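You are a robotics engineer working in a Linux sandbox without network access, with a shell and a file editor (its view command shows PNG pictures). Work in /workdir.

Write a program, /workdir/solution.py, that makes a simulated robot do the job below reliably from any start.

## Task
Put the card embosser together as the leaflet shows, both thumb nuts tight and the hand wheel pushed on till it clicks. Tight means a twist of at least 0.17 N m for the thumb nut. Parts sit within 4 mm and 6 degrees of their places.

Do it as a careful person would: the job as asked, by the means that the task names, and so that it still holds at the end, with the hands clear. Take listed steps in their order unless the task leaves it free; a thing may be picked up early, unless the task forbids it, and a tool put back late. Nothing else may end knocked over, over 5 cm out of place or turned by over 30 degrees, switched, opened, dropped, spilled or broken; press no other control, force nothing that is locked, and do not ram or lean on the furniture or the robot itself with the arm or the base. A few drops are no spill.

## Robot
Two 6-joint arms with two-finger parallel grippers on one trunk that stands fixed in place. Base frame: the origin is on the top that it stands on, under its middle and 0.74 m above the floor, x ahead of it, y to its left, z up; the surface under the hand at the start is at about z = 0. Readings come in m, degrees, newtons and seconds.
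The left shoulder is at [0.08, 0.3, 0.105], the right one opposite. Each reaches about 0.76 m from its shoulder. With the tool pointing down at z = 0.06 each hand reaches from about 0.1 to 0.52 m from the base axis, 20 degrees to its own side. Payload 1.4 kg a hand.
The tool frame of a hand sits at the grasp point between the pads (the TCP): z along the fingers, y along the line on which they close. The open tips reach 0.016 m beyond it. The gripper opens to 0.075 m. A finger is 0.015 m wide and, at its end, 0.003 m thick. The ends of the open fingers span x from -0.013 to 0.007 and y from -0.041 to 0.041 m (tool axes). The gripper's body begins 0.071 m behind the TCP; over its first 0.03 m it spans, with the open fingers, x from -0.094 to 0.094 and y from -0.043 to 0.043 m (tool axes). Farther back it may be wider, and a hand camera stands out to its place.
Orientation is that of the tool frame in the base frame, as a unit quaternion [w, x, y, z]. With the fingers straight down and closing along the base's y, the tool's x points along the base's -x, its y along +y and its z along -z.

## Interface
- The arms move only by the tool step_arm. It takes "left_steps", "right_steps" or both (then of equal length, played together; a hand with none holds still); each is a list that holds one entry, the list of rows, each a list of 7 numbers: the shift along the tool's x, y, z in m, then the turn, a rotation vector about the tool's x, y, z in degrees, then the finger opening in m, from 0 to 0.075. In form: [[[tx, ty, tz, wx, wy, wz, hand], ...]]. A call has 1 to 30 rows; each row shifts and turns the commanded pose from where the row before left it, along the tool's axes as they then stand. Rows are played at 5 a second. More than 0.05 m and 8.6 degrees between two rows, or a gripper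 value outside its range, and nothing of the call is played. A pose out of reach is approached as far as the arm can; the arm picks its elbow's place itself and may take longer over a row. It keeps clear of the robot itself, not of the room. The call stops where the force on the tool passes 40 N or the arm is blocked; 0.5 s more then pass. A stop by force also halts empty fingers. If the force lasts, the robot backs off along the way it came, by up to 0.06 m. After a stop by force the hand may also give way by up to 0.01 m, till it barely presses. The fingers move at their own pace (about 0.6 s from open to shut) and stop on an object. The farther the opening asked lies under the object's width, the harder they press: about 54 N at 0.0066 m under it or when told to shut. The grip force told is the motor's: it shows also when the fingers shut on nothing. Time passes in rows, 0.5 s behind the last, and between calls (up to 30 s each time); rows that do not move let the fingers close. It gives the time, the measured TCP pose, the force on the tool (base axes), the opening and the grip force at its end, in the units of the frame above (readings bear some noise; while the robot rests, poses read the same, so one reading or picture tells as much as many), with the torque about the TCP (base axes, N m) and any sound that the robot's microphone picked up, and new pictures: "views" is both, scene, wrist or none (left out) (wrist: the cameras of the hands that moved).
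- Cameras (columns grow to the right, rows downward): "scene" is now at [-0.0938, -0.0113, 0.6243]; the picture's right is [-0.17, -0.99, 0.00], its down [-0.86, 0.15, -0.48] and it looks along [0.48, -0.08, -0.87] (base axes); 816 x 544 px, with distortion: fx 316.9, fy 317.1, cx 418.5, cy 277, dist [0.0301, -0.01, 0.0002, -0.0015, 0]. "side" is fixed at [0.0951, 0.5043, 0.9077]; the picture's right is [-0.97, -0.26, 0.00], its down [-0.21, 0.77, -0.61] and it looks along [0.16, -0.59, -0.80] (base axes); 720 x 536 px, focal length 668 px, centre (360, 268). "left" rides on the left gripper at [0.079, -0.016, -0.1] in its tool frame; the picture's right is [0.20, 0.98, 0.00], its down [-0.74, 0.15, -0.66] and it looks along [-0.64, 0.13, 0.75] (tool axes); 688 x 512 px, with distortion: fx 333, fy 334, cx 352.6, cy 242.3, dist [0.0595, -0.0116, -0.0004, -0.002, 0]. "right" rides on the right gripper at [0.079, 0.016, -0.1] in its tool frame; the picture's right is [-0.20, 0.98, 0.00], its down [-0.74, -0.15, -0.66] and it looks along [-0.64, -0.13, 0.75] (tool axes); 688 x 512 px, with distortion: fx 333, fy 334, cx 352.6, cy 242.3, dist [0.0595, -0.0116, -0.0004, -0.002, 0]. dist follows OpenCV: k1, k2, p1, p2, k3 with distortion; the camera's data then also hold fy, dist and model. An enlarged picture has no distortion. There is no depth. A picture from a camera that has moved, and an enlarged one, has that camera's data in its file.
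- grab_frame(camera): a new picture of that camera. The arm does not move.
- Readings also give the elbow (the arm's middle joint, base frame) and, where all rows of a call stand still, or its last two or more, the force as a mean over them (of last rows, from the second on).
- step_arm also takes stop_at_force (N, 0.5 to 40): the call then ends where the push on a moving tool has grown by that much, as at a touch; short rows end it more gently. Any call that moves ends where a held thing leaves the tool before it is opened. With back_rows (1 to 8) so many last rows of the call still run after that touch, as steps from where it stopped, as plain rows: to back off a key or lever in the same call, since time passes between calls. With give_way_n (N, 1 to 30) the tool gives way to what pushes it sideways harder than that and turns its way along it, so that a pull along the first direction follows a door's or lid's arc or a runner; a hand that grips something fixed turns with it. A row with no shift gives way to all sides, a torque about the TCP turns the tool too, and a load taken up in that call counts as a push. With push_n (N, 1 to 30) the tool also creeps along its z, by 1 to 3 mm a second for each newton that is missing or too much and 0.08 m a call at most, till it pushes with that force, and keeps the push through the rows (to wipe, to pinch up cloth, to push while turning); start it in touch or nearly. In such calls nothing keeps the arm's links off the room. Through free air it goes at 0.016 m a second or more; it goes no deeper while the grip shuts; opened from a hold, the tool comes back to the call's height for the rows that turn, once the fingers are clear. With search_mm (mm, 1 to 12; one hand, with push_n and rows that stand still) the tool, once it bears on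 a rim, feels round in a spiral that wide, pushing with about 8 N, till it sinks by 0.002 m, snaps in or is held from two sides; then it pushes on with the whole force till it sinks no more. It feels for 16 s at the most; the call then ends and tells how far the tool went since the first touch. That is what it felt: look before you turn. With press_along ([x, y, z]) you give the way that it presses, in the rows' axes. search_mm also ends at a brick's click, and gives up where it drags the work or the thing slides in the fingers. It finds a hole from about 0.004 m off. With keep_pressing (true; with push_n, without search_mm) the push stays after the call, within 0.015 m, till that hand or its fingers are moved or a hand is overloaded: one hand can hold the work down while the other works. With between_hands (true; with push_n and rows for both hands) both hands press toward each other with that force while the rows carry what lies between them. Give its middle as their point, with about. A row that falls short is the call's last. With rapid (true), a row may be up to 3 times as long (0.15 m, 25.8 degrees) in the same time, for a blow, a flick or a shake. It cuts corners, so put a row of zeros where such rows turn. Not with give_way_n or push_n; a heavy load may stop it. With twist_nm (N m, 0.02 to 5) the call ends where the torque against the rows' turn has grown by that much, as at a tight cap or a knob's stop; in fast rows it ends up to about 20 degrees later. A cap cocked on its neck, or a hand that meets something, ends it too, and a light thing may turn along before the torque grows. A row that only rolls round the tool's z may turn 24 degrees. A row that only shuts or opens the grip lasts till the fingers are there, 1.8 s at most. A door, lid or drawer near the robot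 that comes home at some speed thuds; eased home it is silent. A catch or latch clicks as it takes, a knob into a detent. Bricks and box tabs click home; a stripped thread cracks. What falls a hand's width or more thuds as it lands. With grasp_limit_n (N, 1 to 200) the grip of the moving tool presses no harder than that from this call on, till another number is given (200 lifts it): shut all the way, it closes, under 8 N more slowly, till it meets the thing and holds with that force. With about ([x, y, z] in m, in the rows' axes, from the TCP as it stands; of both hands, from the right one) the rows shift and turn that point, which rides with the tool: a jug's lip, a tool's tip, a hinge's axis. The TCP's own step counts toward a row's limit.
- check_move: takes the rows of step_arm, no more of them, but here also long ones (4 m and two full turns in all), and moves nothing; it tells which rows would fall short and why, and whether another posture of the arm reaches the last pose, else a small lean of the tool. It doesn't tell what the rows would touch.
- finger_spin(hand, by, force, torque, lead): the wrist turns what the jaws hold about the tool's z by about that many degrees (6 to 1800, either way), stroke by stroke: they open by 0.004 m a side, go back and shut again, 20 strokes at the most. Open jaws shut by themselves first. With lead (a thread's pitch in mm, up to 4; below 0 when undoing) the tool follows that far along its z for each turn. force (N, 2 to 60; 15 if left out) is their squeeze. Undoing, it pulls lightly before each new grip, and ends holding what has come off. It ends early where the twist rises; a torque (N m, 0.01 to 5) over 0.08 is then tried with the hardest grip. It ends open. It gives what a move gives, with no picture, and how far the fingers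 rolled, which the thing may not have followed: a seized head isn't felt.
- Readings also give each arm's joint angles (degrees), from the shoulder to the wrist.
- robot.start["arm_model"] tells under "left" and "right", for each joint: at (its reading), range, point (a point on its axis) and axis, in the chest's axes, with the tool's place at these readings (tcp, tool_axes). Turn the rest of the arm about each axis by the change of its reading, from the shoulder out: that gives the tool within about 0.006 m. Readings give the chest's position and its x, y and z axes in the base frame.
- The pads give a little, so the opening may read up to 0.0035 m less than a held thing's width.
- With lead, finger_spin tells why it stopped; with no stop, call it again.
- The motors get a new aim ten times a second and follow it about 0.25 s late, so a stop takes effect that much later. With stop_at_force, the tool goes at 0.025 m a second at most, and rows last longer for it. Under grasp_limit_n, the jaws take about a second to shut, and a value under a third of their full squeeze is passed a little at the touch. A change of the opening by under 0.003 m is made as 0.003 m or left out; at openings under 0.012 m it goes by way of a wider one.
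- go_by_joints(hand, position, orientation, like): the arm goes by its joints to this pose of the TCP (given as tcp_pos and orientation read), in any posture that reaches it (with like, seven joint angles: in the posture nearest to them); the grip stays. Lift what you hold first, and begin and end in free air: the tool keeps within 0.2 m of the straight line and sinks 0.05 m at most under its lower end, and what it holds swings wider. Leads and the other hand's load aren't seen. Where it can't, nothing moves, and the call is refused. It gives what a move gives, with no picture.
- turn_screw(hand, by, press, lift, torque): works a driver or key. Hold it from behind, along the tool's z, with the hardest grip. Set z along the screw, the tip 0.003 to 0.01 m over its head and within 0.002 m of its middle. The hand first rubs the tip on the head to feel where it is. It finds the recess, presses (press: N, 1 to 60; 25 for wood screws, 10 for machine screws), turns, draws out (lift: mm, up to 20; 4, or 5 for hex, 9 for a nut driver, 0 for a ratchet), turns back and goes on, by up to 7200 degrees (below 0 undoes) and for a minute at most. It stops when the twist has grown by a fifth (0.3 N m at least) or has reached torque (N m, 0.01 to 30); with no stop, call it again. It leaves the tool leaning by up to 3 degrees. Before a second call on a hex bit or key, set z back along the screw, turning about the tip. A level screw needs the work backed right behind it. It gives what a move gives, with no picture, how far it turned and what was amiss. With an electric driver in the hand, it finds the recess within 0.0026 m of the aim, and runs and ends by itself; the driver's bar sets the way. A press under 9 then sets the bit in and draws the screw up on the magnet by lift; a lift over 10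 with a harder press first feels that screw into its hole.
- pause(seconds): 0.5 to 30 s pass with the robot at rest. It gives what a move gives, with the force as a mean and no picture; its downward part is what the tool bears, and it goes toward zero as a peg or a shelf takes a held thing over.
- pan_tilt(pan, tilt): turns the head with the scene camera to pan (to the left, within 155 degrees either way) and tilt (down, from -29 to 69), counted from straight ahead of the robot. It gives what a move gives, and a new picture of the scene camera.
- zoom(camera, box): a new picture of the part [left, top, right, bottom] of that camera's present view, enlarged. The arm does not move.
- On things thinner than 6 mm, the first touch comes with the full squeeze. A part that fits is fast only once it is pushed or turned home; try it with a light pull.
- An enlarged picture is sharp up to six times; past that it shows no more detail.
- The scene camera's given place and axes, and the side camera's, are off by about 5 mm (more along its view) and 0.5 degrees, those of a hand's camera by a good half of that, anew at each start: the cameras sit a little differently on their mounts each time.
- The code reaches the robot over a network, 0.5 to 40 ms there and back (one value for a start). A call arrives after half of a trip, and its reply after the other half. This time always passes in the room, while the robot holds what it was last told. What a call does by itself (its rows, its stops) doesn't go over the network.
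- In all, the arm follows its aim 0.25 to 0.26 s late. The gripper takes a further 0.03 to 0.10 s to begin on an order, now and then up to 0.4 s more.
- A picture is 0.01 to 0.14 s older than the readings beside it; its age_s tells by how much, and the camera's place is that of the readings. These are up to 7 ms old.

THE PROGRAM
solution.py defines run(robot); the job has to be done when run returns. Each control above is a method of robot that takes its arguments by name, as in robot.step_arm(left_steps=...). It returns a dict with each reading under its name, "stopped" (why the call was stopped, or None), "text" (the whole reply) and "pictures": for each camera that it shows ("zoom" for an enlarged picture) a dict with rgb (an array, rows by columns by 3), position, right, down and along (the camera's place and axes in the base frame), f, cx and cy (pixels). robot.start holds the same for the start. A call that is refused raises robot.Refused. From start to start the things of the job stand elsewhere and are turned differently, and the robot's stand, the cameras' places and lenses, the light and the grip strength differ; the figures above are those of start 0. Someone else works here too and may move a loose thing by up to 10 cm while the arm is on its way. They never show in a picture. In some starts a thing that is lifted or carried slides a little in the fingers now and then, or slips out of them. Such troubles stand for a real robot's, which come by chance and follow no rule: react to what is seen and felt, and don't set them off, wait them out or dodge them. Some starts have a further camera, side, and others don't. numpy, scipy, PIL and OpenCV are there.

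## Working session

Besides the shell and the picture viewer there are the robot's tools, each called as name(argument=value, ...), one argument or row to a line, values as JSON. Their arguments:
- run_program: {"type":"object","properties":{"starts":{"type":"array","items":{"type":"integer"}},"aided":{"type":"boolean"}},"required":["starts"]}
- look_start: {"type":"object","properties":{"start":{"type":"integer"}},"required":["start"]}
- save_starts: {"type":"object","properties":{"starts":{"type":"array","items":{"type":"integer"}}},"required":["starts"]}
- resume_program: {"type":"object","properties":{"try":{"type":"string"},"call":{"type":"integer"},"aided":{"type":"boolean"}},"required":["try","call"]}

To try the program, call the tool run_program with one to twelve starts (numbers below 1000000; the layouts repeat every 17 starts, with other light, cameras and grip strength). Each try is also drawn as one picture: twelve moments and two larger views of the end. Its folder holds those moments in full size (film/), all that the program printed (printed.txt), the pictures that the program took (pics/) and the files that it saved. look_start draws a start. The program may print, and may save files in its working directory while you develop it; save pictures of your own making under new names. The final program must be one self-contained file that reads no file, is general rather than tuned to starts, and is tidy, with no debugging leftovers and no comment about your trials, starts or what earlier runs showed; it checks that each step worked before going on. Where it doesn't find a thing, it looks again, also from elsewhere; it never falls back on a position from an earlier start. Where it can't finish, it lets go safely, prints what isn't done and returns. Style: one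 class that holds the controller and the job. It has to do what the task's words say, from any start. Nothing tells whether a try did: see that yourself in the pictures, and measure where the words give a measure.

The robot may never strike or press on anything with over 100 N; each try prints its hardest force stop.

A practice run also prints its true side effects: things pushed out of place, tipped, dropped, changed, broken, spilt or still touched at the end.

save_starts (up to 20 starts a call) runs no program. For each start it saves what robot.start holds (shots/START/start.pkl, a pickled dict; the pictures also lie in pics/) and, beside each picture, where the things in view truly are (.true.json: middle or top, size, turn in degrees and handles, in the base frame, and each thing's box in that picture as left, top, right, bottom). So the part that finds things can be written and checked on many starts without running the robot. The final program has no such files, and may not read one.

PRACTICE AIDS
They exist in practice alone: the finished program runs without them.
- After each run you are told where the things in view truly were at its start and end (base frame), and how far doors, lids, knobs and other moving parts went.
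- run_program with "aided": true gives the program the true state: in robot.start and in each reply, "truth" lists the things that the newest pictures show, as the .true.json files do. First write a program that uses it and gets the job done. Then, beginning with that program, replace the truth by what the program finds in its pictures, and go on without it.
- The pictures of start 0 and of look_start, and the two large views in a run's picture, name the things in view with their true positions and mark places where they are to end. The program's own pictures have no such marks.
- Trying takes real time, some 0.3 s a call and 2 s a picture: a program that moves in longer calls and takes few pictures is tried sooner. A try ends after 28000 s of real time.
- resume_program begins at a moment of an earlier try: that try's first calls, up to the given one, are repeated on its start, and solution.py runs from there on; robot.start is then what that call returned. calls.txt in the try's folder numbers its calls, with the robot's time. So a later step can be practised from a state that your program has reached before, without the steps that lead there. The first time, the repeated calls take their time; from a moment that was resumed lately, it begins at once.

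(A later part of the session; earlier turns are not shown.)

```bash
cd /workdir && wc -l solution.py src/*.py && for f in a_lib.py b_arm.py c_job.py; do cmp src/$f src_061/$f && echo same $f; done; cat mk.sh; md5sum solution.py; ls; ls -d tries/* 2>/dev/null | tail -15
```

```text
  1840 solution.py
   504 src/a_lib.py
   265 src/b_arm.py
  1098 src/c_job.py
    81 src/z_dev.py
  3788 total
same a_lib.py
same b_arm.py
same c_job.py
#!/bin/sh
# mk.sh [extra.py]: development build; mk.sh final: the program alone
cd /workdir/src
if [ "$1" = final ]; then cat a_lib.py b_arm.py c_job.py | grep -v '#DEV$' > ../solution.py; else cat a_lib.py b_arm.py c_job.py z_dev.py $1 > ../solution.py; fi
python3 -m py_compile ../solution.py
5fd9781f0b94ea9b60fdf7014b13c73f  solution.py
__pycache__
dev
dr.sh
ed.py
lg.sh
mk.sh
mont.py
pics
res.sh
runs
shots
sm.sh
solution.py
src
src_038
src_042
src_044
src_046
src_049
src_050
src_052
src_053
src_055
src_061
start0
v
```

```bash
cd /workdir && sed -n 1,420p solution.py
```

```text
"""Puts the card embosser together with the right arm, guided by its wrist camera.

Things are found by fitting the edges of their models to the camera's pictures. A held part
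and the frame are measured in the same picture, so the arm's own errors drop out of each fit.
Poses are 4x4 matrices in metres; model sizes are written in millimetres.
"""
from itertools import islice, product
from types import SimpleNamespace as Record

import cv2
import numpy as np
from numpy.lib.stride_tricks import sliding_window_view
from scipy.optimize import least_squares
from scipy.spatial.transform import Rotation

MM = 1e-3
DEG = np.pi / 180
X, Y, Z = np.eye(3)
STAR = np.array([X, Y, Z, -X, -Y, -Z])


# ---------------------------------------------------------------- rigid motions

def rotation(vector):
    return cv2.Rodrigues(np.asarray(vector, float))[0]


def rotation_vector(matrix):
    return Rotation.from_matrix(matrix[:3, :3]).as_rotvec()


def pose(axes=np.eye(3), place=(0, 0, 0)):
    matrix = np.eye(4)
    matrix[:3, :3], matrix[:3, 3] = axes, place
    return matrix


def shift(*millimetres):
    return pose(place=np.ravel(millimetres) * MM)


def turn(axis, degrees, about=np.zeros(3)):
    axes = rotation(axis * degrees * DEG)
    return pose(axes, about - axes @ about)


def inverse(matrix):
    return pose(matrix[:3, :3].T, -matrix[:3, :3].T @ matrix[:3, 3])


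def apply(matrix, points):
    return points @ matrix[:3, :3].T + matrix[:3, 3]


def difference(new, old):
    """Shift and rotation vector that lead from one pose to another."""
    return np.r_[new[:3, 3] - old[:3, 3], rotation_vector(new[:3, :3] @ old[:3, :3].T)]


def near(one, other, millimetres, degrees):
    step = difference(one, other)
    return norm(step[:3]) < millimetres * MM and norm(step[3:]) < degrees * DEG


def moved(matrix, step):
    return pose(rotation(step[3:]) @ matrix[:3, :3], matrix[:3, 3] + step[:3])


def norm(vectors):
    return np.linalg.norm(vectors, axis=-1)


def unit(vectors):
    return vectors / (norm(vectors)[..., None] + 1e-12)


# ---------------------------------------------------------------- shapes

def solid(corners, faces, smooth=()):
    """A convex piece. Its smooth edges show only where they form the outline."""
    corners = np.asarray(corners, float) * MM
    planes, owners = [], {}
    for face in faces:
        rim = corners[face] - corners[face[0]]
        normal = unit(np.cross(rim, np.roll(rim, -1, 0)).sum(0) / MM ** 2)
        normal *= np.sign(normal @ (corners[face[0]] - corners.mean(0)))
        planes.append([*normal, -normal @ corners[face[0]]])
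        for ends in zip(face, np.roll(face, -1)):
            owners.setdefault(tuple(sorted(ends)), []).append(normal)
    edges = [(corners[a], corners[b], *sides, (a, b) not in smooth)
             for (a, b), sides in owners.items()]
    middle = corners.mean(0)
    return Record(edges=edges, corners=corners, planes=np.array(planes), middle=middle,
                  radius=norm(corners - middle).max())


def stack(*sections, axis=2, smooth=False):
    """The convex piece through outlines, each given as (points, place on the axis)."""
    n, m = len(sections[0][0]), len(sections)
    corners = [np.roll([*point, at], axis + 1) for outline, at in sections for point in outline]
    faces = [list(range(n)), list(range((m - 1) * n, m * n))]
    faces += [[j + i, j + (i + 1) % n, j + n + (i + 1) % n, j + n + i]
              for j in range(0, (m - 1) * n, n) for i in range(n)]
    return solid(corners, faces, {(i, i + n) for i in range((m - 1) * n)} if smooth else ())


def rectangle(x0, x1, y0, y1):
    return [(x0, y0), (x1, y0), (x1, y1), (x0, y1)]


def circle(radius, at=(0, 0), n=24):
    angles = np.arange(n) * 2 * np.pi / n
    return at + np.c_[np.cos(angles), np.sin(angles)] * radius * 2 / (1 + np.cos(np.pi / n))


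def prism(outline, low, high, axis=2):
    return stack((outline, low), (outline, high), axis=axis)


def box(x0, x1, y0, y1, z0, z1):
    return prism(rectangle(x0, x1, y0, y1), z0, z1)


def lathe(*profile, at=(0, 0), axis=2, n=24):
    return stack(*[(circle(r, at, n), h) for r, h in profile], axis=axis, smooth=True)


def lines(pairs, normal):
    """Edges drawn on a surface, without a body of their own."""
    return Record(planes=None, edges=[(np.multiply(a, MM), np.multiply(b, MM), normal, normal, True)
                                      for a, b in pairs])


def loop(outline, at, side=1, axis=2):
    points = np.array([np.roll([*point, at], axis + 1) for point in outline])
    return lines(zip(points, np.roll(points, -1, 0)), side * np.eye(3)[axis])


def placed(piece, at):
    axes = at[:3, :3]
    edges = [(apply(at, a), apply(at, b), axes @ one, axes @ other, sharp) for a, b, one, other, sharp in piece.edges]
    if piece.planes is None:
        return Record(edges=edges, planes=None)
    return Record(edges=edges, planes=piece.planes @ inverse(at), corners=apply(at, piece.corners),
                  middle=apply(at, piece.middle), radius=piece.radius)


def shape(pieces, spacing=1.0, rough=0.4):
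    """Pieces joined to a model, with points along its edges and inside it. The real edges may
    lie rough mm off them."""
    start, end, one, other, sharp = map(np.array, zip(*[e for p in pieces for e in p.edges]))
    counts = np.maximum(1, norm(end - start) / (spacing * MM)).astype(int)
    edge = np.repeat(np.arange(len(counts)), counts)
    along = np.concatenate([(np.arange(count) + 0.5) / count for count in counts])
    points = start[edge] + along[:, None] * (end - start)[edge]
    solids = [piece for piece in pieces if piece.planes is not None]
    random, inside = np.random.default_rng(0), np.zeros((0, 3))
    if solids:
        sizes = np.array([np.sort(np.ptp(s.corners, axis=0))[1:].prod() for s in solids]) ** 1.5
        inside = np.array([s.middle + 0.7 * (random.choice(s.corners) - s.middle)
                           for s in random.choice(solids, 40, p=sizes / sizes.sum())])
    middle = (points.min(0) + points.max(0)) / 2
    probes = np.vstack([points[::max(1, round(3 / spacing))]] + [piece.middle for piece in solids])
    return Record(points=points, tangents=unit(end - start)[edge], sharp=sharp[edge],
                  sides=np.stack([one[edge], other[edge]]), solids=solids, inside=inside,
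                  probes=probes, middle=middle, radius=norm(points - middle).max(), rough=rough * MM)


def gap_between(first, first_pose, second, second_pose, enough=0.03):
    """How far two shapes stand apart (below zero: overlap), up to enough."""
    least = enough
    for a, a_pose, b, b_pose in ((first, first_pose, second, second_pose),
                                 (second, second_pose, first, first_pose)):
        points = apply(inverse(b_pose) @ a_pose, a.probes)
        points = points[norm(points - b.middle) < b.radius + least]
        for piece in b.solids if len(points) else ():
            close = points[norm(points - piece.middle) < piece.radius + max(least, 0)]
            if len(close):
                least = min(least, (close @ piece.planes[:, :3].T + piece.planes[:, 3]).max(1).min())
    return least


def least_gap(movers, obstacles, enough=0.02):
    """The least gap, up to enough, between two lists of shapes with their poses."""
    for mover in movers:
        for obstacle in obstacles:
            enough = gap_between(*mover, *obstacle, enough)
    return enough


# ---------------------------------------------------------------- models

def frame_pieces():
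    """X leads away from the robot, Y along the rollers to the left, Z up from the table."""
    pieces = [box(-87.6, 51.6, -72.35, 72.35, 0, 11.3)]
    for s in (1, -1):
        pieces += [prism([(12, t * 6.5), (12, t * 30), (100, t * 30), (100, t * 8.5), (96.8, t * 6.5)],
                         s * 54, s * 66, axis=1) for t in (1, -1)]
        pieces += [box(-7.5, 7.5, s * 53.99, s * 66.01, 12, 38),
                   prism([(s * 54, 12), (s * 50.4, 12), (s * 50.4, 33), (s * 54, 36.2)], -14, 14, axis=0),
                   lathe((3, 100), (3, 118.5), (2, 119.5), at=(s * 17, s * 60), n=16),
                   box(-80, -28, s * 36, s * 47, 12, 20),
                   loop(rectangle(-78, -30, s * 38, s * 45), 20)]
        pieces += [loop(circle(3.7, (x, s * 62.7), 16), 13.5) for x in (-78.2, 41.8)]
    return pieces


def block_pieces(height):
    return [box(-11, 11, 6.6, 9.7, 0, height), box(-11, 11, -6.6, -9.7, 0, height),
            box(-6, 6, -6.8, 6.8, 0.01, height - 0.01)]


def part_pieces(kind):
    """Each part in the attitude that it has in the finished embosser."""
    if kind == 'feed table':
        return [box(-22, 22, -43, 43, 45, 48)] + [
            box(-21.99, 21.99, s * 40, s * 43.01, 0, 47.99) for s in (1, -1)]
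    if kind == 'rubber roller':
        return [lathe((16, -48), (16, 48), axis=1, n=32), lathe((6, -70), (6, -48), axis=1),
                lathe((6, 48), (6, 72), axis=1), lathe((4, 72), (4, 87), (2, 90), axis=1)]
    if kind == 'fluted roller':
        return [lathe((12.8, -49.6), (16, -47.8), (16, 47.8), (12.8, 49.6), axis=1, n=32)] + [
            lathe((6, s * 49.6), (6, s * 70), axis=1) for s in (1, -1)]
    if kind == 'bridge plate':
        return [box(-26, 26, -73, 73, 0, 8)] + [loop(circle(4, (s * 17, s * 60), 16), 8) for s in (1, -1)]
    if kind == 'thumb nut':
        return [lathe((12.7, 4), (12.7, 13), n=32), lathe((12, 13), (12, 14), n=32), lathe((9.8, 0), (9.8, 4), n=32),
                loop(circle(3.35, n=16), 14)]
    if kind == 'hand wheel':
        return [lathe((24, -9), (25.6, -7), (25.6, 7), (24, 9), axis=1, n=32)] + [
            loop(circle(4.3), s * 9, s, axis=1) for s in (1, -1)]
    return block_pieces({'bearing block': 20, 'pressure block': 18}[kind])


# What tells a part's left end from its right one: the roller's long stub and the wheel's rings.
MARKS = {'rubber roller': [lathe((4, 73), (4, 87), (2, 90), axis=1)],
         'hand wheel': [loop(circle(radius), 9, axis=1) for radius in (19.8, 7.9)]}


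def hand_pieces(opening):
    """The gripper in tool axes: two fingers, its body and the camera on its stalk."""
    half, pieces = opening / MM / 2, []
    for s in (1, -1):
        tip, knee, root = [(rectangle(back, 7, s * half, s * (half + thick)), z) for back, thick, z in
                           ((-5.5, 2.8, 15.7), (-28.8, 7.5, -11), (-70, 26, -58))]
        pieces += [stack(tip, knee), stack(knee, root), box(-93, -30, s * half, s * (half + 27), -62, -50)]
    return pieces + [box(-94, 15, -44, 44, -100, -58), box(-120, 10, -43, 43, -190, -100),
                     box(10, 70, 4, 28, -135, -105),
                     prism([(-108, 70), (-94, 86), (-108, 98), (-114, 98), (-124, 84)], -2, 35, axis=1)]


def finger_outline(opening):
    """The stretches of the fingers' edges that the wrist camera sees against the room."""
    pairs = []
    for s in (1, -1):
        tip_out, knee, root, tip_in, heel, back = [
            np.array([x, s * (opening / MM / 2 + y), z]) for x, y, z in
            ((7, 2.77, 15.7), (7, 7.5, -11), (7, 24.6, -52), (7, 0, 15.7), (-5.5, -0.3, 15.7),
             (-64.6, 2.7, -52))]
        pairs += [(a + u * (b - a), a + v * (b - a)) for a, b, u, v in (
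            (tip_out, knee, 0.05, 0.95), (knee, root, 0.05, 0.6), (tip_in, tip_out, 0.3, 0.7),
            (tip_in, heel, 0.15, 0.85), (heel, back, 0.04, 0.6))]
    return shape([lines(pairs, X)], 0.7)


# Bounds of log(red / green), log(blue / green) and log(brightness), against the table's grey.
BRASS = [((0.1, -4, -3), (0.68, -0.5, 1)), ((-0.07, -4, 0), (0.11, -0.2, 1))]  # plain and glaring
COLOURS = {
    'frame': [((-1, -0.18, -3), (-0.18, 0.15, 1))],
    'feed table': [((0.17, -0.1, -3), (0.68, 0.32, 1))],
    'rubber roller': [((-0.15, -0.2, -4), (0.25, 0.25, -0.65))],
    'fluted roller': [((-0.1, -0.2, -1.5), (0.16, 0.1, 1))],
    'bearing block': BRASS,
    'pressure block': [((0.62, -0.35, -3), (2, 0.4, 1))],
    'bridge plate': [((-0.14, -0.1, -0.4), (0.1, 0.12, 1))],
    'thumb nut': BRASS,
    'hand wheel': [((-0.02, 0.2, -3), (0.6, 1.2, 1))],
}


# ---------------------------------------------------------------- pictures

def picture(shot, eye, white=None):
    """An undistorted shot, taken by a camera at the pose eye."""
    image = cv2.GaussianBlur(shot['rgb'].astype(np.float32), (0, 0), 0.8)
    tone = np.log(np.dstack([(image[..., [0, 2]] + 3) / (image[..., 1:2] + 3), image.mean(2) + 3]))
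    if white is None:
        grey = (image.min(2) > 70) & (image.max(2) < 250) & (np.abs(tone[..., :2]).max(2) < 0.25)
        white = np.median(tone[grey], axis=0) if grey.any() else np.array([0, 0, 5.1])
    return Record(image=image, tone=tone - white, white=white, eye=eye, f=shot['f'], maps={},
                  centre=np.array([shot['cx'], shot['cy']]) - 0.5, size=np.array(image.shape[1::-1]))


def project(pic, points):
    local = apply(inverse(pic.eye), points)
    return local[..., :2] / np.maximum(local[..., 2:], 0.01) * pic.f + pic.centre


def ray(pic, pixel):
    return pic.eye[:3, :3] @ np.r_[(pixel - pic.centre) / pic.f, 1]


def in_picture(pic, pixels):
    return ((pixels > 3) & (pixels < pic.size - 4)).all(-1)


def hidden(pic, points, model, at):
    """Which of the points lie behind the model."""
    back = inverse(at)
    eye = apply(back, pic.eye[:3, 3])
    rays = apply(back, points) - eye
    lengths, rays = norm(rays), unit(rays)
    behind = np.zeros(len(points), bool)
    for piece in model.solids:
        offset = piece.middle - eye
        reach = rays @ offset
        close = np.flatnonzero(~behind & (offset @ offset - reach ** 2 < piece.radius ** 2)
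                               & (reach - piece.radius < lengths))
        if len(close):
            slope = rays[close] @ piece.planes[:, :3].T
            slope[np.abs(slope) < 1e-9] = 1e-9
            cut = -(piece.planes[:, :3] @ eye + piece.planes[:, 3] + 0.05 * MM) / slope
            enter, leave = np.where(slope < 0, cut, 0).max(1), np.where(slope > 0, cut, 9).min(1)
            behind[close] = (0 < enter) & (enter < leave) & (enter < lengths[close])
    return behind


def visible(pic, model, at, blockers=()):
    """The model's edge points that show, and their share of those that face the camera."""
    facing = (model.sides * (apply(inverse(at), pic.eye[:3, 3]) - model.points)).sum(2) > 0
    shown = np.flatnonzero(np.where(model.sharp, facing.any(0), facing[0] != facing[1]))
    shown = shown[~hidden(pic, apply(at, model.points[shown]), model, at)]
    total = len(shown)
    shown = shown[in_picture(pic, project(pic, apply(at, model.points[shown])))]
    for blocker in blockers:
        shown = shown[~hidden(pic, apply(at, model.points[shown]), *blocker)]
    return shown, len(shown) / max(total, 1)


def edge_pixels(pic, model, at, shown):
    """Where edge points fall in the picture, and the edges' normals there."""
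    pixels = project(pic, apply(at, model.points[shown]))
    along = unit(project(pic, apply(at, model.points[shown] + 1e-4 * model.tangents[shown])) - pixels)
    return pixels, along[:, ::-1] * (-1, 1)


def edge_motion(pic, model, at, shown, normals):
    """How far edge points move along their normals as the model shifts and turns about its middle."""
    points = apply(at, model.points[shown])
    local = apply(inverse(pic.eye), points)
    pull = np.c_[normals, -(normals * local[:, :2]).sum(1) / local[:, 2]] * pic.f / local[:, 2:]
    pull = pull @ pic.eye[:3, :3].T
    return np.c_[pull, np.cross(points - apply(at, model.middle), pull)]


def edges_across(pic, pixels, normals, reach, count=4):
    """Offsets and strengths of the strongest edges across each point."""
    steps = np.arange(-reach - 2.0, reach + 3)
    profile = 0
    for side in (-2, 0, 2):
        spots = (pixels + side * normals[:, ::-1] * (1, -1))[:, None] + steps[:, None] * normals[:, None]
        profile += cv2.remap(pic.image, spots.astype(np.float32), None, cv2.INTER_LINEAR,
                             borderMode=cv2.BORDER_REPLICATE) / 3
    slope = norm(profile[:, 2:] - profile[:, :-2]) / 2
    before, here, after = slope[:, :-2], slope[:, 1:-1], slope[:, 2:]
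    strength = here * 8 / np.sqrt(profile[:, 2:-2].mean(2) + 4)
    strength[(here < before) | (here <= after) | (strength < 2)] = 0
    offsets = steps[2:-2] + 0.5 * (before - after) / np.minimum(before - 2 * here + after, -1e-6)
    best = np.argsort(-strength, axis=1)[:, :count]
    return np.take_along_axis(offsets, best, 1), np.take_along_axis(strength, best, 1)


def belief(millimetres, degrees, axes=np.eye(3)):
    """How firmly a fit keeps to its expected pose, from the errors expected along the axes."""
    spread = np.r_[np.broadcast_to(millimetres, 3) * MM, np.broadcast_to(degrees, 3) * DEG]
    both = np.kron(np.eye(2), axes[:3, :3])
    return both @ np.diag(spread ** -2.0) @ both.T


def fit(pic, model, at, firmness, blockers=(), expected=None, widths=(6, 4, 2.5, 1.5, 1)):
    """Draws the model onto the picture's edges. Gives its pose, the share of its edges that
    shows, the share of those that match, and by how many the matching points outweigh the rest."""
    middle = pose(place=model.middle)
    expected = (at if expected is None else expected) @ middle
    for width in widths:
        shown, share = visible(pic, model, at, blockers)
        if len(shown) < 12:
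            return Record(pose=at, share=share, match=0.0, evidence=0)
        start, normals = edge_pixels(pic, model, at, shown)
        offsets, strengths = edges_across(pic, start, normals, int(2.5 * width + 2))
        rows = np.arange(len(shown))
        for _ in range(5):
            points = apply(at, model.points[shown])
            misses = offsets - ((project(pic, points) - start) * normals).sum(1)[:, None]
            weights = np.minimum(strengths / 8, 1) / (1 + (misses / width) ** 2) ** 2
            best = weights.argmax(1)
            miss, weight = misses[rows, best], weights[rows, best] / (10 * max(width / 2, 0.7) ** 2)
            jacobian = edge_motion(pic, model, at, shown, normals)
            step = np.linalg.solve(jacobian.T @ (jacobian * weight[:, None]) + firmness,
                                   jacobian.T @ (weight * miss) + firmness @ difference(expected, at @ middle))
            at = moved(at @ middle, step) @ inverse(middle)
    depth = apply(inverse(pic.eye), points)[:, 2].mean()
    found = (np.abs(miss) < max(1.5, model.rough * pic.f / depth)) & (weight > 0)
    off = difference(expected, at @ middle)
    return Record(pose=at, share=share, match=found.mean(),
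                  evidence=found.sum() - 1.5 * (~found).sum() - min(5 * off @ firmness @ off, 0.3 * len(found)))


def refit(pic, model, found, firmness, blockers, expected):
    """A fit can stick with some edges on the wrong lines. This lets many nearby poses settle
    in a quick, linear way, and fits again from the best if more edges match there."""
    if not 0.45 < found.match < 0.95:
        return found
    middle = pose(place=model.middle)
    shown, _ = visible(pic, model, found.pose, blockers)
    shown = shown[::len(shown) // 200 + 1]
    pixels, normals = edge_pixels(pic, model, found.pose, shown)
    offsets, strengths = edges_across(pic, pixels, normals, 30, 6)
    offsets[strengths == 0] = 999
    motion = edge_motion(pic, model, found.pose, shown, normals)
```

```bash
cd /workdir && cat dev/x64.py; echo ------; cat res.sh; echo ------; cat src/z_dev.py; echo ------; ls runs | tail -16
```

```text
def yaw_of(job,nut):
    r=job.robot.grab_frame(camera='right');t=[x for x in r['truth'] if x['name']=='thumb nut']
    t=min(t,key=lambda x:norm(np.array(x['centre'])-nut.pose[:3,3]));return t['yaw']
class Gauge(Dev):
    def twist(s,nut,path,force,grip,torque):
        r=super().twist(nut,path,force,grip,torque)
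        if r[1] or grip>32: print('  YAW',grip,'turned %.0f'%r[0],r[1],yaw_of(s,nut))
        return r
def main(job):
    job.__class__=Gauge;job.run();R=job.robot
    for nut in job.parts[8:10]:
        stroke=job.stroke_for(nut);first=stroke[len(stroke)//4]
        def at(a): return readings_for(job.arm,job.seated(nut,0,np.eye(4))@turn(Z,-a)@first)
        job.arm.opening=KINDS[nut.kind].spread[1]
        job.hover(tool_at(job.arm,at(0)),25);job.see_frame(job.look())
        job.follow(between(job.arm,job.arm.goal,at(0),0.008))
        job.settle(at(0));job.settle(at(0));free=[]
        for a in (3,6,9,12):
            job.follow([at(a)]);free.append(R.pause(seconds=1.5)['right_moment'][2])
        job.follow([at(6),at(0)]);job.settle(at(0));y0=yaw_of(job,nut);job.set_fingers(0.0,200);out=[]
        for a in range(1,44,1):
            job.follow([at(a)]);m=R.pause(seconds=1.0)['right_moment'][2]-np.mean(free);y=(y0-yaw_of(job,nut))%360
            out.append('%.2f/%d'%(m,y))
            if 3<=y<180: break
        print('  TIGHT free %.2f'%np.mean(free),' '.join(out))
        job.arm.goal=job.readings();job.play([job.arm.goal]);job.set_fingers(KINDS[nut.kind].spread[1]);job.rise(30)
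------
#!/bin/sh
# res.sh RUN CALL [extra.py]
cd /workdir/src
printf "RESUME='/workdir/runs/$1/s%03d.pkl'\n" $2 > /tmp/res.py
[ -n "$3" ] && cat $3 >> /tmp/res.py
../mk.sh /tmp/res.py
------


# ================= development harness =================
import pickle,time,os,traceback
import builtins
LOG=[]
def print(*a):
    LOG.append(' '.join(map(str,a)))
    if LIVE:
        with open('log.txt','a') as f: f.write(LOG[-1]+'\n')
LIVE=False
np.set_printoptions(precision=2,suppress=True,linewidth=200)
def fmt(T): return '%s %s'%((T[:3,3]/MM).round(1),(rotation_vector(T)/DEG).round(1))
class Proxy:
    def __init__(s,r,n=0): s.r=r;s.start=r.start;s.n=n;s.Refused=r.Refused;s.t=0
    def __getattr__(s,k):
        def f(**kw):
            s.n+=1;r=getattr(s.r,k)(**kw);s.t=r.get('t',s.t)
            lines=[l for l in r['text'].split('\n') if not l.startswith(('hardest press','stops so far','left_','right_','t:','chest','head','right joints','left joints'))]
            if (r.get('stopped') or [l for l in lines if l.strip() and k!='zoom']): print('  !',s.n,k,r.get('stopped'),' | '.join(lines)[:400])
            if k=='zoom': s.shot=r['pictures']['zoom']
            if 'truth' in r: s.truth=r['truth']
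            return r
        return f
class Dev(Assembly):
    def look(s,*a,**k):
        pic=super().look(*a,**k);pic.n=s.robot.n;pic.items=[];s.flush();s.pic=pic;pic.rgb=s.robot.shot['rgb'];pic.blk=s.carried(s.tool(),s.reply[s.arm.hand+'_opening'])[:1]
        pic.state=pickle.dumps(s.state(True));pic.shot=s.robot.shot
        return pic
    def flush(s):
        pic=getattr(s,'pic',None)
        if pic is None: return
        im=pic.rgb[:,:,::-1].copy()
        for sh,T,ok,blk in pic.items:
            k,_=visible(pic,sh,T,blk)
            for u,v in project(pic,apply(T,sh.points[k])): cv2.circle(im,(int(u*16),int(v*16)),7,(0,255,0) if ok else (0,0,255),-1,cv2.LINE_AA,4)
        cv2.imwrite('o%03d.jpg'%pic.n,im,[1,92]);s.pic=None
        pickle.dump((cv2.imencode('.png',pic.rgb)[1],{k:v for k,v in pic.shot.items() if k!='rgb'},pic.state),open('p%03d.pkl'%pic.n,'wb'))
    def measure(s,pic,item,at,*a,**k):
        f=super().measure(pic,item,at,*a,**k)
        if not getattr(s,'quiet',0):
            pic.items.append((item.model,f.pose if f else at,bool(f),s.blockers(item)))
            if VERBOSE or not f: print('   see',pic.n,item.kind,'NONE' if not f else 'match %.2f colour %.2f share %.2f  moved %s %s'%(f.match,f.colour,f.share,((apply(f.pose,item.model.middle)-apply(at,item.model.middle))/MM).round(1),(difference(f.pose,at)[3:]/DEG).round(1)))
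        return f
    def search(s,pic,item,*a,**k):
        t=time.time();s.quiet=1;f=super().search(pic,item,*a,**k);s.quiet=0
        if f: pic.items.append((item.model,f.pose,True,s.blockers(item)))
        print('   search',pic.n,item.kind,'%.1fs'%(time.time()-t),f and 'match %.2f colour %.2f share %.2f %s'%(f.match,f.colour,f.share,fmt(f.pose)))
        return f
    def calibrate(s):
        m=s.arm.mount.copy();super().calibrate();print('offset',s.arm.offset/DEG,'mount',fmt(inverse(m)@s.arm.mount),'frame',fmt(s.frame.pose))
    def state(s,light=True):
        strip=lambda p:{k:v for k,v in vars(p).items() if k not in('model','coarse')}
        d={k:v for k,v in vars(s).items() if k not in('robot','built','frame','parts','room','columns','bulges','hands','held','pic','reply')}
        return dict(d=d,frame=strip(s.frame),parts=[strip(p) for p in s.parts],held=[i for i,p in enumerate(s.parts) if p is s.held],n=s.robot.n,reply={k:v for k,v in s.reply.items() if k not in('pictures','truth')})
    def mark(s,name):
        pickle.dump(s.state(),open('s%03d.pkl'%s.robot.n,'wb'));print('== call',s.robot.n,'t %.0f'%s.robot.t,'real %.0f'%(time.time()-T00),name)
    def restore(s,S):
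        vars(s).update(S['d']);s.mishaps=s.mishaps if isinstance(s.mishaps,list) else [];vars(s.frame).update(S['frame']);s.reply=S['reply']
        for p,d in zip(s.parts,S['parts']): vars(p).update(d)
        s.held=s.parts[S['held'][0]] if S['held'] else None
        s.built=thing('frame',frame_pieces()+[placed(q,o.fitted) for o in s.parts if o.kind in LANDMARKS and o.fitted is not None for q in part_pieces(o.kind)])
def revive(S,robot=None):
    start=pickle.load(open('/workdir/shots/1/start.pkl','rb'))
    job=Dev(Record(start=start,n=S['n'],t=0));job.restore(S)
    if robot: job.robot=Proxy(robot,S['n'])
    return job
VERBOSE=0;RESUME=None;T00=time.time()
def run(robot):
    global T00,LIVE;T00=time.time();LIVE=True
    job=revive(pickle.load(open(RESUME,'rb')),robot) if RESUME else Dev(Proxy(robot))
    try: main(job)
    except Exception as e: print(traceback.format_exc()[-1500:]);builtins.print('EXC',repr(e))
    job.flush();job.mark('end');builtins.print(LOG[-1],'unfitted',[p.kind for p in job.parts if p.fitted is None][:2])
def main(job): job.run()
def peek(job,point,name,cam='scene',half=60):
    r=job.robot.r;job.robot.n+=2
    d=r.grab_frame(camera=cam)['pictures'][cam]
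    loc=np.array([d['right'],d['down'],d['along']])@(point-d['position']);u,v=loc[:2]/loc[2]*d['f']+(d['cx'],d['cy'])
    z=r.zoom(camera=cam,box=[int(u-half),int(v-half*.7),int(u+half),int(v+half*.7)])['pictures']['zoom']
    cv2.imwrite(name+'.jpg',z['rgb'][:,:,::-1]);pickle.dump(z,open(name+'.pkl','wb'))
------
060_start178
060_start180
060_start185
060_start190
061_start191
061_start192
061_start193
061_start194
061_start195
061_start196
061_start197
061_start198
061_start199
061_start200
061_start201
061_start202
```

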